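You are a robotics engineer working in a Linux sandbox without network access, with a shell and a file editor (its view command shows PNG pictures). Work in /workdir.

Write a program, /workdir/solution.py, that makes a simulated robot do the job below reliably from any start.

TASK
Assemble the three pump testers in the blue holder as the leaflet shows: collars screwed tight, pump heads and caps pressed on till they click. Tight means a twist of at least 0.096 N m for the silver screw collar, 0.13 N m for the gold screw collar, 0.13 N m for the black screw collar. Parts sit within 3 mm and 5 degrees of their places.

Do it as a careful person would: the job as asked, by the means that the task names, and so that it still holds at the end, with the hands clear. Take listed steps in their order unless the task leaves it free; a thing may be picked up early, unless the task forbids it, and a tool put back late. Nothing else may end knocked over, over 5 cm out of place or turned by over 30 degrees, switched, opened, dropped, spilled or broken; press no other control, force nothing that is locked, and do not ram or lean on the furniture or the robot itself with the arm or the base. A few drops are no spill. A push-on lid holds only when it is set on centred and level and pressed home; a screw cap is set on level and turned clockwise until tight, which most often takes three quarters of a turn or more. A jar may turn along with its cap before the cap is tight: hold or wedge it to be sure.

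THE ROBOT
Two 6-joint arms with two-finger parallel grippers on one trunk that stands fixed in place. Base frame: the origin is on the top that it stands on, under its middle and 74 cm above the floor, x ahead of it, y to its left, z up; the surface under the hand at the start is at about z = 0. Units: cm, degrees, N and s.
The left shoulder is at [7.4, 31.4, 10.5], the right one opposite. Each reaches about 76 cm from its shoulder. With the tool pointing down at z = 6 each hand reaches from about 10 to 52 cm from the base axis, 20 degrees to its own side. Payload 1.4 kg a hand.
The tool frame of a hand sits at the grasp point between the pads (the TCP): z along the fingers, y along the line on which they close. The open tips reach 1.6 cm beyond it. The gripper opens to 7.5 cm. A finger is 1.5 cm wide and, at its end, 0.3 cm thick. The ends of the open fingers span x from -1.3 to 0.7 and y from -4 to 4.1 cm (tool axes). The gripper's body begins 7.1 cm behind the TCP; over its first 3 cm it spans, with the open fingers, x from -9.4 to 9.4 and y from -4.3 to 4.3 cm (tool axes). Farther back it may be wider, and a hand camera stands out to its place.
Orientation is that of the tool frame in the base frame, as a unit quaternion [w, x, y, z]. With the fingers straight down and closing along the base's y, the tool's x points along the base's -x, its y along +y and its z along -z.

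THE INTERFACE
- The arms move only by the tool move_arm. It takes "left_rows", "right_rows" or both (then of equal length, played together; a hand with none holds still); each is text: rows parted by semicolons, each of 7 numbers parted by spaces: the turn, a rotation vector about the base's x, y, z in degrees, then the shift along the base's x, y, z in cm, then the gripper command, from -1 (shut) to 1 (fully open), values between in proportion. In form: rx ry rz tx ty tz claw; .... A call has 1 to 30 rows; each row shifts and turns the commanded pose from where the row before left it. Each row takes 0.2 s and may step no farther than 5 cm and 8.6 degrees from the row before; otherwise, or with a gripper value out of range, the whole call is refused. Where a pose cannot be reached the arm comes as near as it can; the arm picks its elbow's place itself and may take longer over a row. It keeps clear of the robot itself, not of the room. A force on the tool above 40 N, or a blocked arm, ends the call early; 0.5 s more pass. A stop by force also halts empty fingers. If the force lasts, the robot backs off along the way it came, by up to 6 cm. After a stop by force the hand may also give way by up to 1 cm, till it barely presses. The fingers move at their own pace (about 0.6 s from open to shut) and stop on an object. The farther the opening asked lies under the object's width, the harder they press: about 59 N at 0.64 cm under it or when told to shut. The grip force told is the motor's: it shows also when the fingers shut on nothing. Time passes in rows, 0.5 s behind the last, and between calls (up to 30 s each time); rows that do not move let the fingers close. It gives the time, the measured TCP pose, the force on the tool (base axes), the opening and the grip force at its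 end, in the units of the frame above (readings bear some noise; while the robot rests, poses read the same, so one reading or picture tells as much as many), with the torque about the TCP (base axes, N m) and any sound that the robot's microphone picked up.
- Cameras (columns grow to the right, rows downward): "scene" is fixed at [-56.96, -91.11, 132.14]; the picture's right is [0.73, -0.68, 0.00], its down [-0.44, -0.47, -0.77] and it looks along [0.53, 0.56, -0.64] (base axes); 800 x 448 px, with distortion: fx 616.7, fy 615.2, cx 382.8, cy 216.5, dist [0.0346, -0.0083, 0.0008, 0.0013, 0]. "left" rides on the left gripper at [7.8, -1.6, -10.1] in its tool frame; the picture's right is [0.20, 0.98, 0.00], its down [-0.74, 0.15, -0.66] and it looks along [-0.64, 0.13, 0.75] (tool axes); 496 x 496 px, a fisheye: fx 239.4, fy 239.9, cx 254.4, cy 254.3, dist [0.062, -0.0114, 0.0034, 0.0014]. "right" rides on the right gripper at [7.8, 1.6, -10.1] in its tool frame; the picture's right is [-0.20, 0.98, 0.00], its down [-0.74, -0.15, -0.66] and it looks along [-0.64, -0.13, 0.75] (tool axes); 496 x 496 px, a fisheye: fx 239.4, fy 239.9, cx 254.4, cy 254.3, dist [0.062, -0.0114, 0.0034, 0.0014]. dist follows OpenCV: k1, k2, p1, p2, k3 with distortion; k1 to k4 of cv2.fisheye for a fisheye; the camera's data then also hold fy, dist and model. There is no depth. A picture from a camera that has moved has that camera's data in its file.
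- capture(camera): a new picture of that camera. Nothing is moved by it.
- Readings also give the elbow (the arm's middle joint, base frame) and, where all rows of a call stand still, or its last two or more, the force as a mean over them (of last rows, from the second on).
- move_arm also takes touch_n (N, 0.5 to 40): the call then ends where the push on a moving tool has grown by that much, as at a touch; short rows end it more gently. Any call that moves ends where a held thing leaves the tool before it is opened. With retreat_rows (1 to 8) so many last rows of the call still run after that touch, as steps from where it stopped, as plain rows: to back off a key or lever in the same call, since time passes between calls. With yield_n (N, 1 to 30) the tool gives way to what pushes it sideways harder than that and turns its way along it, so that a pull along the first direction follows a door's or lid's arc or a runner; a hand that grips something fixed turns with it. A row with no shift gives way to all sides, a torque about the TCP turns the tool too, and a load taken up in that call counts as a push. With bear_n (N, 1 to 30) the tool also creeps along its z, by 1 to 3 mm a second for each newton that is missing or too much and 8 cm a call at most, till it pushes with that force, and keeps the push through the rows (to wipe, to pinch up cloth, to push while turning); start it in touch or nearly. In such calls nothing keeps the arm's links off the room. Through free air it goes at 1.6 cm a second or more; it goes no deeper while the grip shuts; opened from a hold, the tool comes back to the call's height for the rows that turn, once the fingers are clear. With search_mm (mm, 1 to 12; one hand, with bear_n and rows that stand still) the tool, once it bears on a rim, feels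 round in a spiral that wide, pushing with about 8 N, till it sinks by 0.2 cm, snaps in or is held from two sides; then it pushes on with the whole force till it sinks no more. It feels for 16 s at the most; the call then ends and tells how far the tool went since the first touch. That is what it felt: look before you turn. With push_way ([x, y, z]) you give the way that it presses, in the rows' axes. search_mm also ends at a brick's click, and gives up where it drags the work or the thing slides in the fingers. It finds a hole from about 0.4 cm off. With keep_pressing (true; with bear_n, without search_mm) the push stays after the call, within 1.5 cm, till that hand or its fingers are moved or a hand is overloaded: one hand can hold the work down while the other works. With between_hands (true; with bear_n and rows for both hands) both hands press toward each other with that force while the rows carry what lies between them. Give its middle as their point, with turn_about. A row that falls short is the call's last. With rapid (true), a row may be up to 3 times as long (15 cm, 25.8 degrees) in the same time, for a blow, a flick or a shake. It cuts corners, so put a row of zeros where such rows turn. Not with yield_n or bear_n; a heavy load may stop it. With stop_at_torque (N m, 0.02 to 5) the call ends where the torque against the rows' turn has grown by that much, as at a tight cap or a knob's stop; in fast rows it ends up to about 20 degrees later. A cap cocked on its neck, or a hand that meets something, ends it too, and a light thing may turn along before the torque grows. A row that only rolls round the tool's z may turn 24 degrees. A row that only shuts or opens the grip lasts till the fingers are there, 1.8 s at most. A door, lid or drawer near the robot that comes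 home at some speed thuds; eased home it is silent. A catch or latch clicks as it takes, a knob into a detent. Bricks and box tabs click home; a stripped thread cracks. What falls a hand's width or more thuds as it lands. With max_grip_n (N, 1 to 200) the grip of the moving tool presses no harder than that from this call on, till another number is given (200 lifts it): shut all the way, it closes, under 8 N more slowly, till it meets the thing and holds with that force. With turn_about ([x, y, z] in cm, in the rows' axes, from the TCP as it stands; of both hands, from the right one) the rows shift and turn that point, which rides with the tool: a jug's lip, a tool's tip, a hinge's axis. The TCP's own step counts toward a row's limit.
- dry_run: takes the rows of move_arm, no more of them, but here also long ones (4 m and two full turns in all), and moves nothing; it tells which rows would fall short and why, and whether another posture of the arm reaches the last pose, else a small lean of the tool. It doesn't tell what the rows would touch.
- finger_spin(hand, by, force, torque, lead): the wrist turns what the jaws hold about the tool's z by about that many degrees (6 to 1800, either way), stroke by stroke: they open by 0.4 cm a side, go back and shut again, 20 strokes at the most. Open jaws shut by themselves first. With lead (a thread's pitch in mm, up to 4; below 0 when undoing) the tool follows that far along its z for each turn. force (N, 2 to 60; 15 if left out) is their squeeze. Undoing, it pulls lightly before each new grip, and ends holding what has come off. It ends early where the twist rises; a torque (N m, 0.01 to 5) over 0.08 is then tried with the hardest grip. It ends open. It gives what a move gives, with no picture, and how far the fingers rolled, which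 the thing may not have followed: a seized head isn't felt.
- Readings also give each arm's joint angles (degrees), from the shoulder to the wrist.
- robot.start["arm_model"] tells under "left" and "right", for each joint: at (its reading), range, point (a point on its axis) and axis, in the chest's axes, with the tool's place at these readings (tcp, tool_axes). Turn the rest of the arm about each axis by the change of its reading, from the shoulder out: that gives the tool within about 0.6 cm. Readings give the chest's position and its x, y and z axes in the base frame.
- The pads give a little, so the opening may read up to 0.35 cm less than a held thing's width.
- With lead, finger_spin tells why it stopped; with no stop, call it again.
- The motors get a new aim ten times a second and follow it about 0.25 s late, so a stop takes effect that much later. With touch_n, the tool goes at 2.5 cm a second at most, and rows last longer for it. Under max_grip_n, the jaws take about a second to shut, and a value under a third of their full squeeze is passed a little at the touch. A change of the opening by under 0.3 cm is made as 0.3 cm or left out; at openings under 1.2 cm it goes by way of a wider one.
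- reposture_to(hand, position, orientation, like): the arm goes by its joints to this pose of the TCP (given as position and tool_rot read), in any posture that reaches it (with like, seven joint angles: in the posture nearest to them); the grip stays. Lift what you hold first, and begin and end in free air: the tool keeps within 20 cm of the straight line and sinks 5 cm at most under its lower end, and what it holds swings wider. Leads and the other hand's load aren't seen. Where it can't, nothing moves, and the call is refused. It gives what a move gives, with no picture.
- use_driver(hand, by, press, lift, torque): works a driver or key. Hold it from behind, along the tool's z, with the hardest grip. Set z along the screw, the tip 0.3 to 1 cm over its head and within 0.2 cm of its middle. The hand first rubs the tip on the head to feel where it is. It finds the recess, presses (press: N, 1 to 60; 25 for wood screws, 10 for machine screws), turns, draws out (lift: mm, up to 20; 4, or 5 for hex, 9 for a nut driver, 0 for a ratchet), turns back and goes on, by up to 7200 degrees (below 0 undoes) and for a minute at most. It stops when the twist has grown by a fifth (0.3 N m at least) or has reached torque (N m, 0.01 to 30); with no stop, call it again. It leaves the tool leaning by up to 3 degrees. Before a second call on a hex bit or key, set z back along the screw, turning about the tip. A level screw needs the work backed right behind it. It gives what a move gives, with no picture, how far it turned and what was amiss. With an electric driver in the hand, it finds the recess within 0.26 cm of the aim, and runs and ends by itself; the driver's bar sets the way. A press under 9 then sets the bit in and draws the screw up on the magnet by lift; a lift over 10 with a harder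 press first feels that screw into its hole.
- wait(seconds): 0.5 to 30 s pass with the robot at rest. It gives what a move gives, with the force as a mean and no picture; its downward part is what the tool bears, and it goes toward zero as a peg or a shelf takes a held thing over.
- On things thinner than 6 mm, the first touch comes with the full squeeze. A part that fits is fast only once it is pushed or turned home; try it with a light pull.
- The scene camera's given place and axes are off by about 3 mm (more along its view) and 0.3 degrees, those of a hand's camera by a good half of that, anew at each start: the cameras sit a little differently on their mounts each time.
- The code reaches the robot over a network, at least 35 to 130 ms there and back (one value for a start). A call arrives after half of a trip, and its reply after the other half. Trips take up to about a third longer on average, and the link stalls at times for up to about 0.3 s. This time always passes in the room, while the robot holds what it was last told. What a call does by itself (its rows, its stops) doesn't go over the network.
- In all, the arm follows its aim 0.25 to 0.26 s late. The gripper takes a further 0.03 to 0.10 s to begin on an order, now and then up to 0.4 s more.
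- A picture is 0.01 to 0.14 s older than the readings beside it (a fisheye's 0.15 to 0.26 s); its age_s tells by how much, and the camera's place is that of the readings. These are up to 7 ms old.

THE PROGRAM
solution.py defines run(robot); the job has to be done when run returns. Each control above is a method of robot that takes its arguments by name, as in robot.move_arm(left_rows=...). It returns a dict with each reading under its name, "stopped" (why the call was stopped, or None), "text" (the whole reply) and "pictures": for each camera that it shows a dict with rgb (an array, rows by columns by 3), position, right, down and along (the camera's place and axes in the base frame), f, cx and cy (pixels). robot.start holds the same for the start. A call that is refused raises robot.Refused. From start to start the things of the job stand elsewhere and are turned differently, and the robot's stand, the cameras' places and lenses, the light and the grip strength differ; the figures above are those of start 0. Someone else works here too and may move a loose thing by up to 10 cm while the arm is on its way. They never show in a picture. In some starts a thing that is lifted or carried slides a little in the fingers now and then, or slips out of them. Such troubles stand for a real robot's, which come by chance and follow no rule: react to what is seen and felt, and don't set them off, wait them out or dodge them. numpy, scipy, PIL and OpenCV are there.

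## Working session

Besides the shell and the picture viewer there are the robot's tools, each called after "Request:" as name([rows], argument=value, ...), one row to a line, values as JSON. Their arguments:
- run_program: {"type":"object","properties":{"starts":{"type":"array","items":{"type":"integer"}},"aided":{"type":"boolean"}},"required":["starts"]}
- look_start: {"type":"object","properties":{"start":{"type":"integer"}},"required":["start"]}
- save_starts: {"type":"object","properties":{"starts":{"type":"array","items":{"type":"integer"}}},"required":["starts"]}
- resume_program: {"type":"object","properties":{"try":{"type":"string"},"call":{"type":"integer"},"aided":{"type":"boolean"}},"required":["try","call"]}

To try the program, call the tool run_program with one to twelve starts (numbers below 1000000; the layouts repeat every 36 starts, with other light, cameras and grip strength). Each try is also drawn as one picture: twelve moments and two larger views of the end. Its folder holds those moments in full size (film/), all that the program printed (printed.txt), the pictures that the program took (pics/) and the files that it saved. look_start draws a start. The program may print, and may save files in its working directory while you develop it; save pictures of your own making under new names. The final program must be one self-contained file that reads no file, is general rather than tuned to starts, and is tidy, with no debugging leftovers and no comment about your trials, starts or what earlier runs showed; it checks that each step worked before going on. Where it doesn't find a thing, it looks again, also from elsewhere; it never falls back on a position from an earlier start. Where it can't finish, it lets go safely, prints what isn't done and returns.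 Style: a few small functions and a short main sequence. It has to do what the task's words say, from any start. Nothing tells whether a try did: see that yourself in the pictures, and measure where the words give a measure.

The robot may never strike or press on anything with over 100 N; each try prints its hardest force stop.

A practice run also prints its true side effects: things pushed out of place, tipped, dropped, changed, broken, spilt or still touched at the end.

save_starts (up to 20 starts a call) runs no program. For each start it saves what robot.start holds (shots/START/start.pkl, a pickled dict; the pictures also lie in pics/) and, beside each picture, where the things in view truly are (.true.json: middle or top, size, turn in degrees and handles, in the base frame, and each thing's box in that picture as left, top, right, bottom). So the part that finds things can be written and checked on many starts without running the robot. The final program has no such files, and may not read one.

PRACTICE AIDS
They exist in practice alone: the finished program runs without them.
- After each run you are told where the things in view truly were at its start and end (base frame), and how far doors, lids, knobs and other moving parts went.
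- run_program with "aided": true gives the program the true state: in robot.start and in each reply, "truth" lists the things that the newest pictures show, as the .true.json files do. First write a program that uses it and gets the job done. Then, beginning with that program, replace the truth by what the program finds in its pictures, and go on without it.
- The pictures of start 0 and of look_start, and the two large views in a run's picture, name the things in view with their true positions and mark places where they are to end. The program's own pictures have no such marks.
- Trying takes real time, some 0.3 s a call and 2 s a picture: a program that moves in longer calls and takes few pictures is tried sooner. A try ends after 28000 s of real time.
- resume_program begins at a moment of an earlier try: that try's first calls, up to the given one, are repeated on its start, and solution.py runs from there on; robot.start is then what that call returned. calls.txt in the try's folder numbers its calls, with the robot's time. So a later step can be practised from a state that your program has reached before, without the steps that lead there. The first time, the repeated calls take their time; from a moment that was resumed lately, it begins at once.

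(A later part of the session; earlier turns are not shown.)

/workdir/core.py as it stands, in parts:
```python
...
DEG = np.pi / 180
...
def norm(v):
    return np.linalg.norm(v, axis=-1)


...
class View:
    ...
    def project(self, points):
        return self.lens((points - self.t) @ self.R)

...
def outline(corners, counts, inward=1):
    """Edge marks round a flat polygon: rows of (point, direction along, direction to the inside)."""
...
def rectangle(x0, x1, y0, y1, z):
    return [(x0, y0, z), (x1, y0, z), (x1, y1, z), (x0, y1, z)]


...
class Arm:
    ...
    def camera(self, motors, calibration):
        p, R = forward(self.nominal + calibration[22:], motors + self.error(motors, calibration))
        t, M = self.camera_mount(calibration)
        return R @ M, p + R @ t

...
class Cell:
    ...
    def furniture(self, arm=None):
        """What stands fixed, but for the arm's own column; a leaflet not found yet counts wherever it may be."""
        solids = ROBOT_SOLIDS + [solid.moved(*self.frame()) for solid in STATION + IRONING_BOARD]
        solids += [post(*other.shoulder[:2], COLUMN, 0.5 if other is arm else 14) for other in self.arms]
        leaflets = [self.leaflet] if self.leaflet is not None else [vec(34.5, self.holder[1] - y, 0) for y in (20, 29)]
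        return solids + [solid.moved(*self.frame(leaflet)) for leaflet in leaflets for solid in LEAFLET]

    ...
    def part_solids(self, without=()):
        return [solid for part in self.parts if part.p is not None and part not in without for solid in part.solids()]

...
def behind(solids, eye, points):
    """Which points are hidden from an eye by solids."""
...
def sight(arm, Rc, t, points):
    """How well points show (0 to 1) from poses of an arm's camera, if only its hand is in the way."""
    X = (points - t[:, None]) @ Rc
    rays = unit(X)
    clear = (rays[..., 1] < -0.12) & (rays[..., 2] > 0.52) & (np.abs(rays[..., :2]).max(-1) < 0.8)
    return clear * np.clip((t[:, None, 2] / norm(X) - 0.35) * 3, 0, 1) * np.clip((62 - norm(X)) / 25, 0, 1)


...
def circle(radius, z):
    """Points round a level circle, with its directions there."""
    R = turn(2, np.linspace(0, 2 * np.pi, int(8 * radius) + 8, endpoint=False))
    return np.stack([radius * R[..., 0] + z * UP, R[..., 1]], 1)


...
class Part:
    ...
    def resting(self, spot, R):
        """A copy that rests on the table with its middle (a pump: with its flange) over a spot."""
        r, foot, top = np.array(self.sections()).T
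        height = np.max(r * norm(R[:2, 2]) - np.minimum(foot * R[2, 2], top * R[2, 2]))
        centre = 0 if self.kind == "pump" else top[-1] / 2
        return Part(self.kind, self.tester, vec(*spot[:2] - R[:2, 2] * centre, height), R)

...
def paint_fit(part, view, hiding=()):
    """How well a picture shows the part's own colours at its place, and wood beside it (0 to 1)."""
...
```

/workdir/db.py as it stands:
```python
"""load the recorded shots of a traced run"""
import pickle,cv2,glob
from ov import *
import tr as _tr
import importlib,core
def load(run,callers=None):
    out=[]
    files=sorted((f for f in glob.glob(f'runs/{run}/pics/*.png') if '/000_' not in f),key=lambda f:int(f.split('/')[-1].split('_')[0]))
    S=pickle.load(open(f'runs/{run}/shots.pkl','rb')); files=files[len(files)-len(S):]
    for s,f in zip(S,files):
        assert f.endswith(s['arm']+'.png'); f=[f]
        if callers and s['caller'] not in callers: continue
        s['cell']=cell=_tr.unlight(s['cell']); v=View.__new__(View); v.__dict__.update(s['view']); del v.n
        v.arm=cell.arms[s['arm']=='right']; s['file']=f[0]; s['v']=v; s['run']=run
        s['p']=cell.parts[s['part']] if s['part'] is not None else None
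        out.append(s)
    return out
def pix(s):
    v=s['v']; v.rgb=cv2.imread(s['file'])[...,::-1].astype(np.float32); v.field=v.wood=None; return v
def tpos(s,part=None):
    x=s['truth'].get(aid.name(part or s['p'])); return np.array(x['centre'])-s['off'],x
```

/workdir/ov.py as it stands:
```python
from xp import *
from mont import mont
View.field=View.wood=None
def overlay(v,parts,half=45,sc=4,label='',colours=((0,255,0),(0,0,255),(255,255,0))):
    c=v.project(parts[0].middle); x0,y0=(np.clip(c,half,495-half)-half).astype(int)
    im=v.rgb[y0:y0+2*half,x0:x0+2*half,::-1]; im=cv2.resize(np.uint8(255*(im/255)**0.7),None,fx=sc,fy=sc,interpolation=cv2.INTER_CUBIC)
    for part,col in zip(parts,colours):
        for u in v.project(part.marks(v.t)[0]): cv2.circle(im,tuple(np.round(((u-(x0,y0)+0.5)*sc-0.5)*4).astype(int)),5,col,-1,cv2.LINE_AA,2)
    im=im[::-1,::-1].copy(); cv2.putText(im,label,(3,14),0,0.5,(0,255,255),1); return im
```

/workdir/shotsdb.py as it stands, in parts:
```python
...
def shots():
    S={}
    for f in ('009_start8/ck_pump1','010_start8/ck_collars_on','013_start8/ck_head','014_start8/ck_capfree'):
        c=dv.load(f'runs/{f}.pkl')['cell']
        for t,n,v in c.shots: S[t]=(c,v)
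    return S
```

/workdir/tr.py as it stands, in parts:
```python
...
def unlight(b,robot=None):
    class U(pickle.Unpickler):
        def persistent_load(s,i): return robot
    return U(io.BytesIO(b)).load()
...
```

```bash
cd /workdir && sed -n 320,336p runs/037_start62/trace.txt | cut -c1-260; echo ...; sed -n 378,392p runs/037_start62/trace.txt | cut -c1-260; echo ...; sed -n 423,456p runs/037_start62/trace.txt | cut -c1-260
```

```text
[403 634] PICK foundation collar left at [15.   11.67  0.9 ] grasp 0 pitch 15 spin 0 score 0.99  T-B [-0.03 -0.1   0.  ] tilt 0/0
[405 640]    travel left [14.77 11.67  6.42] miss [ 0.17  0.04 -0.29] q [-66.79 -17.5  130.78  56.38  78.19 -68.6 ]
[407 641] look approach left
[407 641]   fit locate foundation collar score 0.61 paint 0.88 moved [ 0.17 -0.02  0.  ] rot [0. 0. 0.] T-B [-0.21 -0.08  0.  ] (along 0.20 across -0.08) tilt 0/0
[408 644]    settle approach [14.94 11.65  6.42] miss [-0.04  0.14 -0.14] rot [0.24 0.3  0.01] lines 1 bias [ 0.2   0.05 -0.09  0.03  0.04  0.28]
[410 650]    settle approach [14.94 11.65  2.42] miss [ 0.05 -0.03 -0.01] rot [ 0.09 -0.04  0.22] lines 2 bias [ 0.37  0.11 -0.23  0.02  0.1   0.24]
[411 651]   !! stopped in row 1 (left hand): the force on the tool passed its limit at 40 N (the readings are from after the stop); the commanded pose is now the measured one | stopped: stopped in row 1 (left hand): the force on the tool passed its limit at 40
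[411 651]    grip pick (0, 55) w 2.52 f 54.2
[413 652] look measure_hold left
[413 652]   fit measure_hold foundation collar score 0.45 paint 0.85 moved [ 0.53  0.06 -0.  ] rot [0. 0. 0.] T-B [-0.63 -0.13  0.29] (along 0.63 across -0.13) tilt 1/1
[413 652]   HOLD foundation collar held [0.47 0.06 2.64] T-B [-0.21 -0.13  0.14] (along 0.21 across -0.13) tilt 1/1
[414 654]    line lift [15.03 11.27  6.83] f 0 miss [ 0.06 -0.36  0.47] rot [-0.63 -0.5   0.43] F [-0.6  0.9 -2.5] w 2.52 
[414 654]    REGAIN lift [-0.48 -0.17 -0.93  0.54 -0.32 -0.9 ]
[417 659]    travel left [30.71 17.97 16.47] miss [ 0.45 -0.14  0.2 ] q [-26.38  -4.8   98.78  74.28  78.19 -65.3 ]
[419 660] look has_slid left
[419 660]   still carry foundation collar T-B [-0.45 -0.35  0.4 ] (along 0.57 across -0.01) tilt 1/1
[420 662]    grip insert (0, 55) w 2.52 f 53.8
...
[469 749]     orbit -95 lag 0.13 Mz 0.11 miss [0.08 0.13 0.13] rot [ 0.27 -0.89 -0.27] F [-1.   0.1  0.8] w 2.55
[470 750]     orbit -115 lag 0.15 Mz 0.06 miss [0.16 0.14 0.15] rot [ 0.23 -0.75 -0.29] F [-2.6 -0.3  0.5] w 2.55
[471 752]     orbit -135 lag 0.10 Mz 0.07 miss [0.18 0.12 0.19] rot [ 0.1  -1.1  -0.09] F [-3.   0.  -0.5] w 2.55
[472 753]     orbit -155 lag 0.10 Mz 0.08 miss [0.26 0.04 0.19] rot [-0.16 -1.09 -0.07] F [-3.1  1.1 -0.3] w 2.55
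[473 754]     orbit -175 lag 0.09 Mz 0.07 miss [0.29 0.03 0.2 ] rot [ 0.05 -1.18 -0.24] F [-2.6  0.7 -0.2] w 2.55
[474 755]    push screw f 0 at [31.03 18.47 10.97] miss [ 0.01  0.1  -0.03] rot [ 0.09  0.07 -0.04] F [-1.2 -0.1  0.6] w 2.55 
[475 756]    grip screw (3.95,) w 3.95 f 0.1
[476 763]     orbit 45 lag -0.07 Mz -0.05 miss [-0.03 -0.11  0.  ] rot [-0.06  0.21 -0.17] F [-5.1  3.8 -3.2] w 3.95
[477 765]    settle screw [31.17 18.11 10.96] miss [0.06 0.01 0.02] rot [-0.19 -0.   -0.15] lines 1 bias [ 0.46 -0.05 -0.01 -0.11  0.09  0.67]
[478 767]   !! stopped in row 2 (left hand): the force on the tool passed its limit at 40 N (the readings are from after the stop); the commanded pose is now the measured one | stopped: stopped in row 2 (left hand): the force on the tool passed its limit at 40
[478 767]    grip screw (0, np.float64(21.0)) w 2.55 f 21.3
[479 768]     orbit 25 lag 0.12 Mz 0.04 miss [ 0.14 -0.07  0.01] rot [-0.13 -0.23 -0.18] F [ 2.2 -1.9  4.9] w 2.55
[480 769]     orbit 5 lag 0.14 Mz 0.13 miss [ 0.03 -0.08  0.04] rot [-0.15 -0.32 -0.46] F [ 1.1 -1.7  3.4] w 2.55
[481 771]     orbit -15 lag 0.11 Mz 0.02 miss [-0.01 -0.05  0.05] rot [-0.09 -0.32 -0.29] F [ 0.9 -0.8  2.9] w 2.55
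[482 772]     orbit -35 lag 0.15 Mz 0.08 miss [-0.01  0.    0.05] rot [ 0.24 -0.02 -0.46] F [ 4.3 -1.7  4.6] w 2.55
...
[511 815] PICK cleanser collar left at [ 17.   -18.08   0.9 ] grasp 0 pitch 15 spin 225 score 0.99  T-B [-0.03  0.15  0.  ] tilt 0/0
[513 821]    travel left [ 17.16 -17.92   6.42] miss [-0.28 -0.08 -0.93] q [-77.12  50.2   41.57  74.06 104.11  53.41]
[515 822] look approach left
[515 822]   fit locate cleanser collar score 0.60 paint 0.27 moved [-0.15 -0.05  0.  ] rot [0. 0. 0.] T-B [0.12 0.2  0.  ] (along 0.23 across -0.05) tilt 0/0
[516 825]    settle approach [ 17.01 -17.97   6.42] miss [-0.15 -0.08  0.21] rot [-0.24 -0.23  0.19] lines 1 bias [-0.25 -0.25 -0.01 -0.12 -0.23 -0.42]
[517 828]    settle approach [ 17.01 -17.97   2.42] miss [-0.05 -0.04  0.06] rot [ 0.07 -0.05 -0.36] lines 1 bias [-0.3  -0.13 -0.28  0.1  -0.24 -0.28]
[518 830]    grip pick (0, 55) w 3.3 f 54.1
[518 830] Trying again: the fingers do not hold the cleanser collar.
[519 830]    push release f 0 at [ 17.24 -17.88   2.35] miss [-0.11 -0.01  0.02] rot [ 0.01 -0.   -0.23] F [ 1.3 -5.6  1.2] w 3.3 
[520 832]    grip release (4.5,) w 4.5 f 0.2
[521 834]    line lift [ 17.17 -17.88   6.85] f 0 miss [ 0.01  0.31 -0.38] rot [0.81 0.07 0.15] F [-1.3  4.4 -2.9] w 4.5 
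[522 834] PICK cleanser collar left at [ 16.85 -18.13   0.9 ] grasp 0 pitch 15 spin 338 score 0.99  T-B [0.22 0.2  0.  ] tilt 0/0
[524 840]    travel left [ 16.63 -18.04   6.42] miss [0.09 0.02 0.19] q [-78.18  51.88  41.01  74.03  79.49 -57.19]
[526 841] look approach left
[526 841]   fit locate cleanser collar score 0.61 paint 0.84 moved [0.47 0.03 0.  ] rot [0. 0. 0.] T-B [-0.25  0.17  0.  ] (along 0.30 across 0.06) tilt 0/0
[527 843]    settle approach [ 17.1  -18.01   6.42] miss [ 0.17  0.01 -0.03] rot [-0.26  0.52 -0.07] lines 1 bias [ 0.1  -0.43  0.33 -0.45  0.38  0.11]
[528 847]    settle approach [ 17.1  -18.01   2.42] miss [-0.03  0.1   0.04] rot [0.21 0.16 0.03] lines 1 bias [ 0.12 -0.42  0.26 -0.27  0.43  0.1 ]
[529 848]    grip pick (0, 55) w 3.3 f 53.9
[529 848] Trying again: the fingers do not hold the cleanser collar.
[530 849]    push release f 0 at [ 17.26 -18.24   2.59] miss [-0.07  0.14 -0.13] rot [ 0.33 -0.04 -0.07] F [-1.9  8.  -1.9] w 3.3 
[531 850]    grip release (4.5,) w 4.5 f 0.0
[532 853]    line lift [ 17.21 -18.27   7.12] f 0 miss [-0.27  0.53 -0.83] rot [1.57 0.69 0.09] F [ 2.2 -6.2  3.1] w 4.5 
[533 853] PICK cleanser collar left at [ 17.32 -18.1    0.9 ] grasp 0 pitch 15 spin 278 score 0.99  T-B [-0.25 -0.33  0.  ] tilt 0/0
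[535 858]    travel left [ 17.29 -17.87   6.42] miss [-0.11 -0.1   0.4 ] q [-77.21  48.54  47.93  64.41  92.7    2.  ]
[537 859] look approach left
[537 859]   fit locate cleanser collar score 0.58 paint 0.43 moved [-0.1  -0.62  0.  ] rot [0. 0. 0.] T-B [-0.15  0.29  0.  ] (along 0.31 across -0.11) tilt 0/0
[538 861]    settle approach [ 17.19 -18.49   6.42] miss [-0.09 -0.07  0.08] rot [ 0.18 -0.12 -0.05] lines 1 bias [-0.06  0.09 -0.74  0.5   0.25  0.03]
[543 874]    settle approach [ 17.19 -18.49   2.42] miss [-0.1   0.06 -0.34] rot [0.24 0.03 0.09] lines 5 bias [-0.11  0.28 -0.14  0.05  0.09 -0.13]
[544 876]    grip pick (0, 55) w 2.8 f 54.4
[546 877] look measure_hold left
[546 877]   fit measure_hold cleanser collar score 0.53 paint 0.77 moved [-0.11  0.11 -0.  ] rot [0. 0. 0.] T-B [-0.08  0.17 -0.  ] (along 0.18 across -0.06) tilt 0/0
[546 877]   HOLD cleanser collar held [ 0.62 -0.09  2.74] T-B [-0.1   0.26  0.03] (along 0.27 across -0.06) tilt 0/0
[547 879]    line lift [ 17.34 -18.55   6.78] f 0 miss [0.06 0.17 0.22] rot [ 0.21 -0.17 -0.33] F [-2.2  7.8 -3.8] w 2.8 
[549 882]    travel left [30.86  9.82 18.01] miss [ 0.3   0.31 -0.14] q [-40.     5.92  83.79  71.48  93.4    2.3 ]
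```

```bash
cd /workdir && sed -n 873,910p runs/037_start62/trace.txt | cut -c1-200; sed -n 873,1886p runs/037_start62/trace.txt | grep leave | sed 's/np.int64//g' | awk '{print $6,$7,$8}' | sort | uniq -c; sed -n 3228,3245p runs/037_start62/trace.txt | cut -c1-220
```

```text
[960 1571]   dry left hand would fall short: row 8, 9, 10, 11, 12, 13 (row 8: the arm would meet the robot's body; short by 0.7
[960 1571]   leave serum head 0 (np.int64(0), np.int64(0), np.int64(0), np.int64(21))
[961 1571]   dry left hand would fall short: row 8, 9, 10, 11, 12, 13 (row 8: the arm would meet the robot's body; short by 0.7
[961 1571]   leave serum head 0 (np.int64(0), np.int64(0), np.int64(47), np.int64(22))
[962 1571]   dry left hand would fall short: row 8, 9, 10 (row 8: the arm would meet the robot's body; short by 0.8 cm and 2.0 
[962 1571]   leave serum head 0 (np.int64(0), np.int64(0), np.int64(1), np.int64(20))
[963 1571]   dry left hand would fall short: row 8, 9, 10 (row 8: the arm would meet the robot's body; short by 0.6 cm and 1.0 
[963 1571]   leave serum head 0 (np.int64(0), np.int64(0), np.int64(47), np.int64(21))
[964 1571]   dry left hand would fall short: row 8, 9, 10 (row 8: the arm would meet the robot's body; short by 0.7 cm and 2.0 
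[964 1571]   leave serum head 0 (np.int64(0), np.int64(0), np.int64(0), np.int64(20))
[965 1571]   dry left hand would fall short: row 8, 9, 10, 11, 12, 13, 14, 15, 16, 17, 18 (row 8: the arm would meet the robot'
[965 1571]   leave serum head 0 (np.int64(0), np.int64(0), np.int64(46), np.int64(23))
[966 1571]   dry left hand would fall short: row 8, 9, 10, 11, 12, 13, 14, 15, 16, 17, 18 (row 8: the arm would meet the robot'
[966 1571]   leave serum head 0 (np.int64(0), np.int64(0), np.int64(46), np.int64(22))
[967 1571]   dry left hand would fall short: row 8, 9, 10, 11, 12, 13, 14, 15, 16, 17, 18 (row 8: the arm would meet the robot'
[967 1571]   leave serum head 0 (np.int64(0), np.int64(0), np.int64(46), np.int64(21))
[968 1571]   dry left hand would fall short: row 8, 9, 10, 11, 12, 13 (row 8: the arm would meet the robot's body; short by 0.7
[968 1571]   leave serum head 0 (np.int64(0), np.int64(0), np.int64(0), np.int64(21))
[969 1571]   dry left hand would fall short: row 8, 9, 10 (row 8: the arm would meet the robot's body; short by 0.8 cm and 2.0 
[969 1571]   leave serum head 0 (np.int64(0), np.int64(0), np.int64(1), np.int64(20))
[970 1571]   dry left hand would fall short: row 8, 9, 10, 11, 12, 13 (row 8: the arm would meet the robot's body; short by 0.7
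[970 1571]   leave serum head 0 (np.int64(0), np.int64(0), np.int64(47), np.int64(22))
[971 1571]   dry left hand would fall short: row 8, 9, 10 (row 8: the arm would meet the robot's body; short by 0.6 cm and 1.0 
[971 1571]   leave serum head 0 (np.int64(0), np.int64(0), np.int64(47), np.int64(21))
[972 1571]   dry left hand would fall short: row 8, 9, 10 (row 8: the arm would meet the robot's body; short by 0.7 cm and 2.0 
[972 1571]   leave serum head 0 (np.int64(0), np.int64(0), np.int64(0), np.int64(20))
[973 1571]   dry left hand would fall short: row 8, 9, 10, 11, 12, 13, 14, 15, 16, 17, 18 (row 8: the arm would meet the robot'
[973 1571]   leave serum head 0 (np.int64(0), np.int64(2), np.int64(3), np.int64(20))
[974 1571]   dry left hand would fall short: row 8, 9, 10, 11, 12, 13, 14, 15, 16, 17, 18 (row 8: the arm would meet the robot'
[974 1571]   leave serum head 0 (np.int64(0), np.int64(2), np.int64(3), np.int64(21))
[975 1571]   dry left hand would fall short: row 8, 9, 10, 11, 12, 13, 14, 15, 16, 17, 18 (row 8: the arm would meet the robot'
[975 1571]   leave serum head 0 (np.int64(0), np.int64(0), np.int64(46), np.int64(23))
[976 1571]   dry left hand would fall short: row 8, 9, 10, 11, 12, 13, 14, 15, 16, 17, 18 (row 8: the arm would meet the robot'
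[976 1571]   leave serum head 0 (np.int64(0), np.int64(0), np.int64(46), np.int64(22))
[977 1571]   dry left hand would fall short: row 8, 9, 10, 11, 12, 13, 14, 15, 16, 17, 18 (row 8: the arm would meet the robot'
[977 1571]   leave serum head 0 (np.int64(0), np.int64(2), np.int64(3), np.int64(22))
[978 1571]   dry left hand would fall short: row 8, 9, 10, 11, 12, 13, 14, 15, 16, 17, 18 (row 8: the arm would meet the robot'
[978 1571]   leave serum head 0 (np.int64(0), np.int64(2), np.int64(2), np.int64(21))
    162 0 ((0), (0),
      7 0 ((0), (1),
    172 0 ((0), (2),
     40 0 ((1), (0),
     22 0 ((1), (1),
     81 0 ((1), (2),
[2177 1583] PICK serum head right at [10.5  23.92  0.8 ] grasp 1 pitch 40 spin 165 score 0.02 RELAY [18.06  5.52  0.8 ] T-B [ 0.17 -0.05  0.  ] tilt 0/0
[2180 2043]    travel right [11.02 23.62  6.12] miss [-0.79  0.17 -0.1 ] q [ 74.38  51.56  47.55  68.27  49.6  -88.61]
[2182 2044] look approach right
[2182 2044]   fit locate serum head score 0.61 paint 0.46 moved [-0.95  0.25  0.  ] rot [0. 0. 0.] T-B [ 1.12 -0.3   0.  ] (along 1.16 across -0.01) tilt 0/0
[2183 2044]   dry right hand would fall short: row 2 (row 2: the arm would meet the robot's body; short by 1.9 cm and 3.0 degree
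[2184 2044]   dry right hand would fall short: row 1, 2, 4 (row 1: the arm would meet the robot's body; short by 0.5 cm and 0.0 
[2185 2044]   dry right hand would fall short: row 1, 2, 4 (row 1: the arm would meet the robot's body; short by 0.3 cm and 0.0 
[2186 2046]   !! right hand out of reach, approached as far as the arm can: row 1 (row 1: the arm would meet the robot's body; short by 0.3 cm and 0.0 degrees) | stopped: None
[2186 2046]    settle approach [10.07 23.87  6.12] miss [-1.47  0.28 -0.15] rot [0.42 0.46 0.52] lines 1 bias [0. 0. 0. 0. 0. 0.]
[2187 2046]   dry right hand would fall short: row 1, 3, 5, 7 (row 1: the arm would meet the robot's body; short by 0.5 cm and 2
[2188 2046]   dry right hand would fall short: row 1, 3 (row 1: the arm would meet the robot's body; short by 0.3 cm and 1.0 deg
[2189 2046]   dry right hand would fall short: row 1, 2, 3, 4, 5 (row 1: the arm would meet the robot's body; short by 0.4 cm an
[2190 2047]   !! right hand out of reach, approached as far as the arm can: row 1 (row 1: the arm would meet the robot's body; short by 0.6 cm and 0.0 degrees) | stopped: None
[2190 2047]    settle approach [10.07 23.87  2.12] miss [-1.41  0.09 -4.23] rot [-0.09  0.59  0.41] lines 1 bias [0. 0. 0. 0. 0. 0.]
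[2190 2047] Trying again: the fingers are held up on their way to the serum head.
[2192 2049]    line lift [11.47 23.77  9.73] f 0 miss [-0.29 -0.3  -0.38] rot [-0.05 -0.02 -0.01] F [0.5 3.5 1. ] w 2.75 
[2192 2049]    REGAIN lift [ 0.24 -3.14  6.88 -3.89  0.09  0.3 ]
[2196 2061]    travel right [ 17.37 -47.56  22.  ] miss [-0.04  0.08 -0.38] q [-55.51 -41.63 118.65  56.89  88.8   -0.2 ]
```

```bash
cd /workdir && cat > s9.py <<'EOF'
import db,sys,time
from db import *
S=load('037_start57')
cell=S[-1]['cell']; part=[p for p in cell.parts if p.p is None][0]; print(part,cell.unknown_height)
t=np.array(S[-1]['truth']['gold pump head']['centre'])-S[-1]['off']; print(t)
ims=[]
known=cell.furniture()+cell.part_solids([part])
g=part.resting(t,np.eye(3))
for s in S:
    v=pix(s); v.R,v.t=v.arm.camera(v.motors,cell.arms[s['arm']=='right'].calibration)
    q=sight(v.arm,v.R[None],v.t[None],t[None])[0,0]; b=behind(known,v.t,vec(*t[:2],1.3)[None])[0]
    if q>0:
        f=fit(g,v,0.8*MOTIONS[:2],(9,9),[])
        print(s['n'],s['caller'],s['arm'],v.t,'%.2f'%q,b,'dist %.0f'%norm(v.t-t),'fit %.2f paint %.2f'%(f[1],paint_fit(f[0],v)))
        ims.append(overlay(v,[g],half=30,sc=3,label=f"{s['n']} {q:.2f} {b}"))
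cv2.imwrite('v/a.png',np.vstack([np.hstack((ims+[ims[0]*0]*7)[i:i+7]) for i in range(0,min(len(ims),28),7)]))
EOF
python3 s9.py
```

```text
foundation head 4
[10.07 19.67  0.8 ]
42 survey left [12.56 42.38 25.47] 1.00 False dist 34 fit 0.25 paint 0.00
46 survey left [10.2  28.41 26.27] 1.00 False dist 27 fit 0.68 paint 0.79
58 survey left [19.92 17.48 26.67] 1.00 False dist 28 fit 0.67 paint 0.91
62 survey left [24.78  9.02 26.93] 1.00 False dist 32 fit 0.60 paint 0.86
76 calibrate_arm right [ 22.5  -21.93  20.95] 0.15 False dist 48 fit 0.37 paint 0.71
84 calibrate_arm right [  6.68 -19.33  22.07] 0.30 False dist 45 fit 0.52 paint 0.80
92 calibrate_arm right [ 28.6  -13.99  28.14] 0.44 False dist 47 fit 0.50 paint 0.92
136 survey right [ 25.14 -32.5   26.94] 0.02 False dist 60 fit 0.16 paint 0.07
170 survey left [ 4.71 46.44 24.44] 0.98 True dist 36 fit 0.08 paint 0.00
174 survey left [29.   12.58 25.25] 1.00 False dist 32 fit 0.61 paint 0.80
186 survey left [18.86 11.97 26.18] 1.00 False dist 28 fit 0.62 paint 0.88
194 survey left [ 6.14  5.2  25.56] 1.00 False dist 29 fit 0.67 paint 0.88
210 survey left [28.77 19.57 26.16] 1.00 False dist 32 fit 0.64 paint 0.74
298 survey left [35.68 26.35 22.32] 0.91 False dist 34 fit 0.67 paint 0.35
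```

```bash
cd /workdir && cat >> s9.py <<'EOF'
ims=[]
for s in S:
    if s['n'] in (46,58,194):
        v=s['v']; im=np.uint8(v.rgb[...,::-1]).copy(); im=cv2.resize(im,None,fx=2,fy=2)
        for z in (0,0.5):
            for m in outline(rectangle(2.4,9.6,20,40,z),[20]*4)[:,0]:
                u=v.project(m); cv2.circle(im,tuple((2*u+0.5).astype(int)),1,(0,255,0),-1)
        c=(2*v.project(t)).astype(int); x0,y0=np.clip(c-200,0,992-400); ims.append(im[y0:y0+400,x0:x0+400])
cv2.imwrite('v/b.png',np.hstack(ims))
for a in cell.arms: print(a.shoulder)
EOF
python3 s9.py | tail -2
```

```text
[ 6.51 29.79 10.64]
[  5.49 -29.79  10.46]
```

View /workdir/v/b.png

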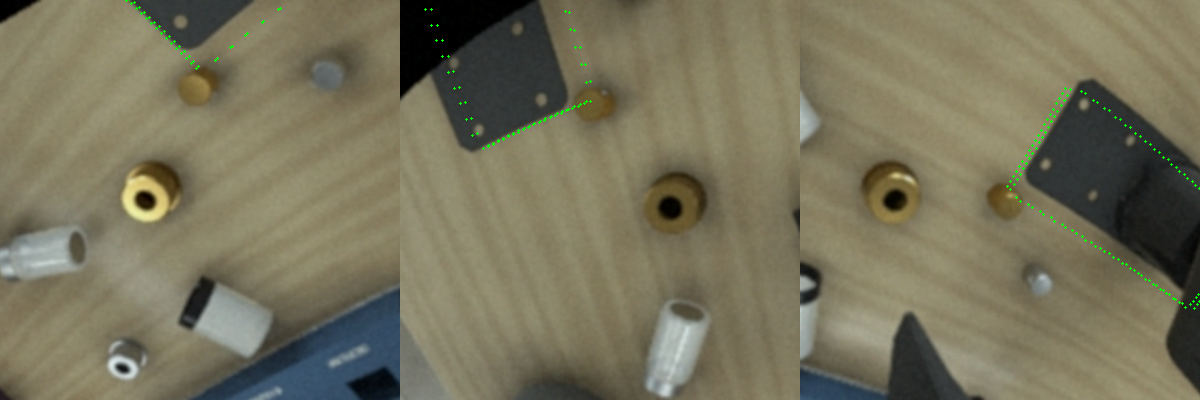

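```bash
cd /workdir && cat > s10.py <<'EOF'
import db,sys,glob,pickle,tr
from db import *
for d in sorted(glob.glob('runs/03[37]_*')):
    S=pickle.load(open(d+'/shots.pkl','rb')); s=S[-1]; cell=tr.unlight(s['cell'])
    print(d[5:],'holder',cell.holder,'off',s['off'][:2],'L',cell.arms[0].calibration[22:],'R',cell.arms[1].calibration[22:],'q1',np.array([a.calibration[0] for a in cell.arms])/DEG)
EOF
python3 s10.py; cat aid.py | head -30
```

```text
033_start41 holder [ 31.87 -21.99   0.  ] off [-0.27 -0.01] L [1.23 0.1  0.2 ] R [-1.23 -0.1   0.22] q1 [-0.02 -0.12]
033_start44 holder [30.27 -2.12 -0.  ] off [1.33 0.12] L [-0.3   0.06  0.12] R [ 0.3  -0.06 -0.23] q1 [0.17 0.69]
033_start62 holder [30.86 18.1   0.  ] off [ 0.74 -0.1 ] L [ 1.06 -0.19  0.23] R [-1.05  0.19  0.66] q1 [-0.6   0.69]
033_start67 holder [31.36 18.28 -0.  ] off [ 0.24 -0.28] L [-0.17 -0.01  0.2 ] R [ 0.17  0.01 -0.  ] q1 [ 0.25 -0.04]
033_start72 holder [31.35 17.89  0.  ] off [0.25 0.11] L [0.26 0.15 0.19] R [-0.26 -0.15  0.47] q1 [0.38 0.01]
033_start73 holder [30.82 17.86 -0.  ] off [0.78 0.14] L [-0.86 -0.15  0.21] R [0.87 0.15 0.01] q1 [-0.8   0.05]
033_start74 holder [31.96 18.3   0.  ] off [-0.36 -0.3 ] L [0.71 0.11 0.18] R [-0.71 -0.12 -0.12] q1 [-0.19  0.2 ]
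033_start75 holder [31.33 18.21 -0.  ] off [ 0.27 -0.21] L [-0.85 -0.19  1.04] R [0.86 0.19 0.13] q1 [-0.09  0.21]
033_start76 holder [31.68 18.4   0.  ] off [-0.08 -0.4 ] L [1.11 0.17 0.27] R [-1.1  -0.17  0.27] q1 [ 0.05 -0.07]
033_start79 holder [ 31.94 -22.04   0.  ] off [-0.34  0.04] L [ 0.68 -0.1   0.76] R [-0.68  0.1   0.4 ] q1 [0.21 0.16]
033_start81 holder [ 31.09 -12.11   0.  ] off [0.51 0.11] L [0.35 0.18 0.16] R [-0.35 -0.18  0.23] q1 [0.25 0.07]
033_start84 holder [ 31.83 -12.22  -0.  ] off [-0.23  0.22] L [ 0.06 -0.1  -0.38] R [-0.06  0.11  0.4 ] q1 [0.24 0.45]
037_start50 holder [33.29  7.86 -0.  ] off [-1.69  0.14] L [-0.91 -0.03  0.28] R [0.94 0.04 0.21] q1 [-0.39  0.44]
037_start51 holder [31.09 12.97 -0.  ] off [0.51 0.03] L [-0.13  0.33  0.12] R [ 0.12 -0.33  0.26] q1 [ 0.4 -0.3]
037_start53 holder [31.53 -1.77  0.  ] off [ 0.07 -0.23] L [0.51 0.09 0.16] R [-0.51 -0.09 -0.16] q1 [-0.4 -0.2]
037_start54 holder [30.59 17.96  0.  ] off [1.01 0.04] L [0.25 0.06 0.26] R [-0.25 -0.07  0.6 ] q1 [0.51 0.74]
037_start56 holder [31.34  7.6  -0.  ] off [0.26 0.4 ] L [-0.48 -0.03  0.11] R [0.48 0.03 0.2 ] q1 [ 0.02 -0.12]
037_start57 holder [30.77  8.07  0.  ] off [ 0.83 -0.07] L [ 0.51 -0.21  0.14] R [-0.51  0.21 -0.04] q1 [ 0.77 -0.44]
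037_start58 holder [31.67  8.08 -0.  ] off [-0.07 -0.08] L [-0.46 -0.03  0.26] R [0.46 0.03 0.34] q1 [-0.2  -0.71]
037_start59 holder [ 31.55 -11.94   0.  ] off [ 0.05 -0.06] L [0.58 0.01 0.51] R [-0.58 -0.01  0.01] q1 [ 0.51 -0.19]
037_start62 holder [30.87 18.17  0.  ] off [ 0.73 -0.17] L [ 1.04 -0.15  0.08] R [-1.03  0.15  0.52] q1 [-0.58  0.61]
037_start75 holder [31.34 18.13 -0.  ] off [ 0.26 -0.13] L [-0.93 -0.15  0.99] R [ 0.93  0.15 -0.11] q1 [-0.15  0.14]
037_start84 holder [ 31.85 -12.12   0.  ] off [-0.25  0.12] L [ 0.09 -0.2  -0.48] R [-0.1   0.2   0.26] q1 [0.26 0.41]
037_start88 holder [31.69  7.63 -0.  ] off [-0.09  0.37] L [-0.63  0.14  0.1 ] R [ 0.63 -0.14  0.18] q1 [ 0.25 -0.49]
from core import *
NAMES={}
for t in TESTERS:
    NAMES.update({('bottle',t):f'{t.bottle} tester bottle',('pump',t):f'{t.pump} dip tube pump',('collar',t):f'{t.colour} screw collar',('head',t):f'{t.colour} pump head',('cap',t):f'{t.colour} rimmed cap'})
def name(part): return NAMES[part.kind,part.tester]
def true_holder(T): return next(vec(*T[n]['centre'][:2],0)-vec(6.4,t.rack_y,0) for t in TESTERS if (n:=t.pump+' dip tube pump') in T)
def regauge(cell,T):
    h=true_holder(T); d=h[:2]-cell.holder[:2]
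    cell.holder[:2]+=d
    for a in cell.arms: a.calibration[22:24]+=d
    for v in cell.views: v.R,v.t=v.arm.camera(v.motors,v.arm.calibration)
def set_part(part,x,capyaw=None):
    c=np.array(x['centre'],float); part.R=turn(2,x['yaw']*DEG); part.p=vec(c[0],c[1],0)
    if part.kind=='pump': part.p[2]=RACK_TOP
    if part.kind=='bottle': part.R=part.R@turn(2,np.pi/2)
    if part.kind=='cap':
        part.R=turn(2,x['yaw']*DEG if capyaw is None else capyaw)@turn(1,np.pi/2); part.p=vec(c[0],c[1],part.sections()[0][0])-2.5*part.R[:,2]
def fill(cell,T):
    cell.parts=[Part(k,t) for k in KINDS for t in TESTERS]
    for p in cell.parts:
        if name(p) in T: set_part(p,T[name(p)])
    if 'tester leaflet' in T:
        x=T['tester leaflet']; yaw=(x['yaw']+90)*DEG
        cell.leaflet=vec(x['centre'][0]-9.6*np.cos(yaw),x['centre'][1]-9.6*np.sin(yaw),yaw)
    cell.unexplored=[]
```

```bash
cd /workdir && cat > s11.py <<'EOF'
import db,sys,time
from db import *
rows=[]
for run in ('037_start50','033_start44','037_start62'):
    S=load(run); cell=S[-1]['cell']; off=S[-1]['off']; ims=[]
    S=[s for s in S if s['caller'] in('survey','calibrate_arm')]
    for side in (1,-1):
        t=vec(8,23*side,0)
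        for s in S:
            v=s['v']; v.R,v.t=v.arm.camera(v.motors,cell.arms[s['arm']=='right'].calibration)
            s['q']=sight(v.arm,v.R[None],v.t[None],t[None])[0,0]/norm(v.t-t)*(v.t[1]*side<24)
        for s in sorted(S,key=lambda s:-s['q'])[:2]:
            v=pix(s); im=np.uint8(255*(v.rgb[...,::-1]/255)**0.6); im=cv2.resize(im,None,fx=2,fy=2)
            arm=cell.arms[side<0]
            for m in outline(rectangle(2.4,9.6,20*side,40*side,0.4),[12]*4)[:,0]:
                for d,c in ((-off,(0,255,0)),(arm.calibration[22:]*vec(1,1,0),(0,0,255))):
                    u=v.project(m+d); cv2.circle(im,tuple((2*u+0.5).astype(int)),1,c,-1)
            c=(2*v.project(t)).astype(int); x0,y0=np.clip(c-170,0,992-340); ims.append(im[y0:y0+340,x0:x0+340].copy()); cv2.putText(ims[-1],f'{run} {side}',(3,14),0,0.5,(0,255,255),1)
    rows.append(np.hstack(ims))
cv2.imwrite('v/b.png',np.vstack(rows))
EOF
python3 s11.py | tail -2
```

```text
(no output)
```

View /workdir/v/b.png

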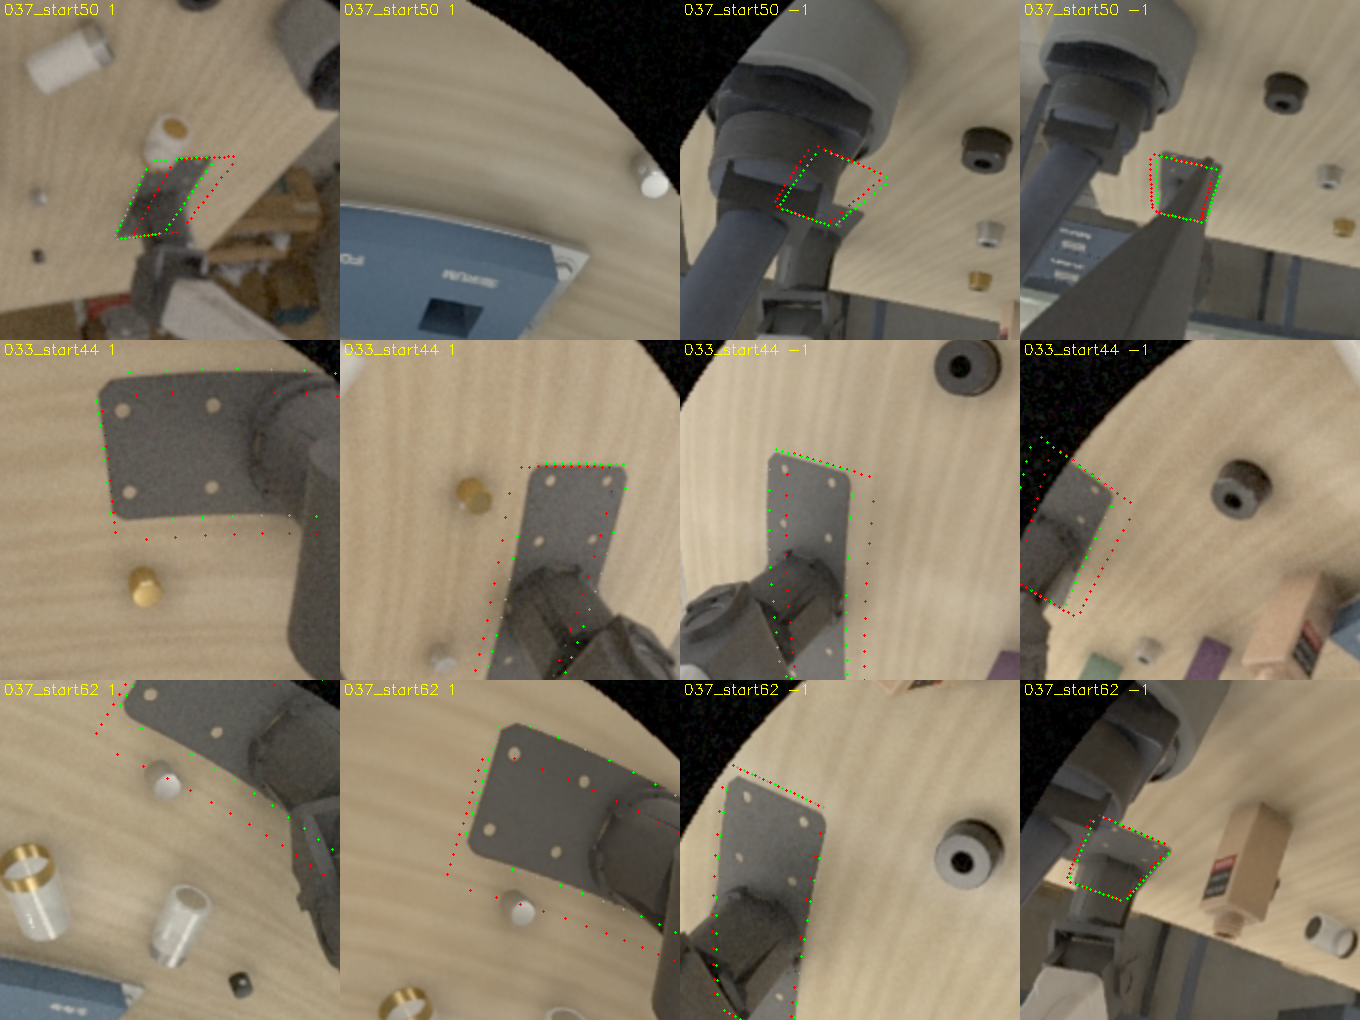

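```bash
cd /workdir && sed -n 545,746p runs/037_start62/trace.txt | grep "PICK\|PECK\|COAX\|GAUGE\|INSERTED\|HOLD\|lean\|as_seen\|touch_down\|still\|SLID" | cut -c1-170; echo; awk '/PICK serum collar/,/DONE serum collar/' runs/037_start50/trace.txt | grep "PICK\|PECK\|COAX\|GAUGE\|INSERTED\|HOLD\|lean\|as_seen\|still\|SLID" | cut -c1-170
```

```text
[643 1033] PICK serum collar left at [ 34.   -15.58   0.9 ] grasp 0 pitch 25 spin 262 score 0.87  T-B [-0.03  0.05  0.  ] tilt 0/0
[653 1050]   HOLD serum collar held [ 0.67 -0.05  2.03] T-B [-0.04 -0.59 -0.13] (along -0.59 across 0.03) tilt 1/0
[659 1059]   still carry serum collar T-B [-0.   -0.59  0.01] (along -0.54 across -0.23) tilt 0/1
[663 1064]   as_seen gauge shift [ 0.11  0.02 -0.05] edges 68 
[663 1064]   lean [-0.58  1.38]
[664 1067]    settle touch_down [29.9  26.63 14.41] miss [ 0.03 -0.12 -0.02] rot [-0.07 -0.05 -0.08] lines 1 bias [-0.2  -0.18 -0.3   0.33 -0.09 -0.05]
[668 1075]    lower touch_down -> 3.88 at [-0.13  0.19  3.88] F [0.1 1.1 8.4] TRUE [-0.57 -0.89  3.9 ] tilt 3
[669 1076]    line touch_down [29.9  26.63 14.11] f 0 miss [ 0.17 -0.07  0.02] rot [-0.22  0.04 -0.22] F [ 0.6 -0.8  1.1] w 2.3 
[670 1078]   GAUGE serum collar e -0.05 TRUE [-0.51 -0.08  4.4 ] tilt 1
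[674 1086]   PECK serum collar gate 2.70 -> -0.94 True at [-0.01 -0.02] TRUE [-0.4   0.19  1.7 ] tilt 2
[677 1093]   PECK serum collar gate 1.50 -> 0.10 False at [-0.02  0.02] TRUE [-0.44  0.29  1.5 ] tilt 2
[682 1103]   PECK serum collar gate 1.50 -> 0.17 False at [-0.24 -0.02] TRUE [-0.62  0.21  1.6 ] tilt 2
[687 1113]   PECK serum collar gate 1.50 -> 0.10 False at [0.16 0.05] TRUE [-0.22  0.27  1.5 ] tilt 2
[691 1121]   PECK serum collar gate 1.50 -> 0.21 False at [-0.23  0.33] TRUE [-0.56  0.57  1.6 ] tilt 2
[696 1131]   PECK serum collar gate 1.50 -> 0.11 False at [-0.07 -0.1 ] TRUE [-0.59  0.13  1.6 ] tilt 2
[700 1138]   PECK serum collar gate 1.50 -> 0.11 False at [0.13 0.26] TRUE [-0.3   0.45  1.6 ] tilt 2
[705 1148]   PECK serum collar gate 1.50 -> 0.10 False at [ 0.04 -0.2 ] TRUE [-0.36  0.11  1.5 ] tilt 2
[710 1159]   PECK serum collar gate 1.50 -> 0.21 False at [-0.37  0.21] TRUE [-0.74  0.48  1.7 ] tilt 2
[714 1166]   PECK serum collar gate 1.50 -> 0.17 False at [-0.31 -0.17] TRUE [-0.68  0.08  1.6 ] tilt 2
[719 1177]   PECK serum collar gate 1.50 -> 0.07 False at [0.34 0.21] TRUE [-0.07  0.45  1.5 ] tilt 2
[723 1184]   PECK serum collar gate 1.50 -> -0.09 False at [ 0.31 -0.15] TRUE [-0.14  0.08  1.3 ] tilt 2
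[728 1194]   COAX serum collar gate 1.50 -> 0.05 False at [ 0.26 -0.18] TRUE [-0.14  0.09  1.3 ] tilt 2
[733 1204]   PECK serum collar gate 1.50 -> 0.16 False at [-0.46 -0.05] TRUE [-0.85  0.22  1.6 ] tilt 2
[738 1214]   PECK serum collar gate 1.50 -> 0.07 False at [0.41 0.1 ] TRUE [0.06 0.38 1.5 ] tilt 2
[742 1222]   PECK serum collar gate 1.50 -> 0.15 False at [0.03 0.43] TRUE [-0.46  0.6   1.6 ] tilt 2
[746 1230]   PECK serum collar gate 1.50 -> 0.07 False at [-0.02 -0.3 ] TRUE [-0.51 -0.07  1.5 ] tilt 2
[750 1237]   PECK serum collar gate 1.50 -> 0.16 False at [-0.21  0.32] TRUE [-0.65  0.52  1.6 ] tilt 2
[754 1245]   PECK serum collar gate 1.50 -> 0.11 False at [-0.16 -0.33] TRUE [-0.6 -0.1  1.6] tilt 2
[758 1253]   PECK serum collar gate 1.50 -> 0.10 False at [0.2  0.25] TRUE [-0.2   0.48  1.5 ] tilt 1
[762 1261]   PECK serum collar gate 1.50 -> 0.04 False at [ 0.17 -0.34] TRUE [-0.25 -0.17  1.5 ] tilt 2
[767 1272]   PECK serum collar gate 1.50 -> 0.24 False at [-0.55  0.16] TRUE [-0.93  0.4   1.7 ] tilt 2
[772 1282]   PECK serum collar gate 1.50 -> 0.20 False at [-0.57 -0.14] TRUE [-0.9  0.1  1.7] tilt 2
[777 1292]   PECK serum collar gate 1.50 -> 0.05 False at [0.47 0.24] TRUE [0.11 0.52 1.5 ] tilt 2
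[782 1302]   PECK serum collar gate 1.50 -> -0.12 False at [ 0.42 -0.07] TRUE [0.04 0.16 1.3 ] tilt 2
[785 1308]   COAX serum collar gate 1.50 -> 0.69 True at [ 0.66 -0.32] TRUE [ 0.16 -0.13  0.6 ] tilt 1
[786 1310]   INSERTED serum collar True left e -0.05 at [ 0.61 -0.05  0.64] hops 23 TRUE [ 0.16 -0.12  0.6 ] tilt 1
[856 1425]   as_seen shows shift [-0.01 -0.01 -0.12] edges 62 

[430 669] PICK serum collar left at [ 21.75 -15.14   0.9 ] grasp 0 pitch 15 spin 240 score 0.99  T-B [0.04 0.   0.  ] tilt 0/0
[439 685]   HOLD serum collar held [0.2  0.23 2.18] T-B [ 0.35  0.5  -0.1 ] (along 0.61 across 0.05) tilt 0/0
[444 692]   still carry serum collar T-B [-0.13  0.22  0.06] (along 0.24 across -0.09) tilt 1/1
[448 697]   as_seen gauge shift [-0.08 -0.12  0.14] edges 82 
[448 697]   lean [-0.16  1.24]
[455 711]   GAUGE serum collar e -0.27 TRUE [0.27 0.23 4.5 ] tilt 7
[459 720]   PECK serum collar gate 2.70 -> -0.98 True at [-0.04  0.08] TRUE [0.18 0.21 1.7 ] tilt 7
[462 726]   PECK serum collar gate 1.50 -> -0.19 False at [-0.11  0.09] TRUE [0.08 0.2  1.3 ] tilt 8
[467 735]   COAX serum collar gate 1.50 -> 0.23 False at [-0.16  0.02] TRUE [-0.01  0.09  1.2 ] tilt 9
[473 746]   PECK serum collar gate 1.50 -> -0.27 False at [-0.23 -0.03] TRUE [-0.01  0.09  1.2 ] tilt 8
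[478 755]   COAX serum collar gate 1.50 -> 0.25 False at [-0.2  -0.01] TRUE [-0.01  0.09  1.2 ] tilt 7
[483 765]   PECK serum collar gate 1.50 -> -0.14 False at [0.09 0.05] TRUE [0.29 0.12 1.4 ] tilt 8
[487 773]   PECK serum collar gate 1.50 -> 0.10 False at [-0.2   0.24] TRUE [0.06 0.31 1.6 ] tilt 8
[492 782]   COAX serum collar gate 1.50 -> -0.19 False at [-0.18  0.24] TRUE [-0.04  0.3   1.6 ] tilt 7
[496 789]   PECK serum collar gate 1.50 -> -0.33 False at [-0.26 -0.09] TRUE [ 0.  -0.   1.2] tilt 7
[501 798]   COAX serum collar gate 1.50 -> 0.26 False at [-0.25 -0.08] TRUE [-0.1  -0.01  1.2 ] tilt 7
[505 806]   PECK serum collar gate 1.50 -> 0.03 False at [0.19 0.3 ] TRUE [0.26 0.33 1.5 ] tilt 7
[509 813]   PECK serum collar gate 1.50 -> -0.20 False at [-0.01 -0.05] TRUE [0.2  0.02 1.3 ] tilt 7
[513 821]   PECK serum collar gate 1.50 -> 0.12 False at [-0.36  0.22] TRUE [-0.23  0.27  1.6 ] tilt 7
[518 830]   COAX serum collar gate 1.50 -> -0.15 False at [-0.42  0.16] TRUE [-0.23  0.26  1.6 ] tilt 6
[523 839]   PECK serum collar gate 1.50 -> 0.11 False at [-0.46 -0.06] TRUE [-0.29 -0.03  1.6 ] tilt 6
[528 848]   COAX serum collar gate 1.50 -> -0.18 False at [-0.49 -0.09] TRUE [-0.29 -0.03  1.6 ] tilt 6
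[533 858]   PECK serum collar gate 1.50 -> 0.02 False at [0.28 0.29] TRUE [0.37 0.24 1.5 ] tilt 6
[538 868]   PECK serum collar gate 1.50 -> -0.05 False at [ 0.22 -0.01] TRUE [0.4  0.05 1.4 ] tilt 6
[543 878]   PECK serum collar gate 1.50 -> 0.11 False at [-0.45  0.14] TRUE [-0.32  0.16  1.6 ] tilt 6
[547 886]   PECK serum collar gate 1.50 -> 0.00 False at [0.32 0.09] TRUE [0.49 0.15 1.5 ] tilt 6
[551 894]   PECK serum collar gate 1.50 -> 0.09 False at [0.07 0.5 ] TRUE [0.14 0.52 1.6 ] tilt 6
[557 906]   PECK serum collar gate 1.50 -> -0.82 True at [ 0.03 -0.25] TRUE [ 0.13 -0.2   0.7 ] tilt 1
[558 908]   INSERTED serum collar True left e -0.27 at [-0.13  0.01  0.38] hops 14 TRUE [ 0.03 -0.21  0.7 ] tilt 1
[633 1024]   as_seen shows shift [0.25 0.22 0.19] edges 54 
```

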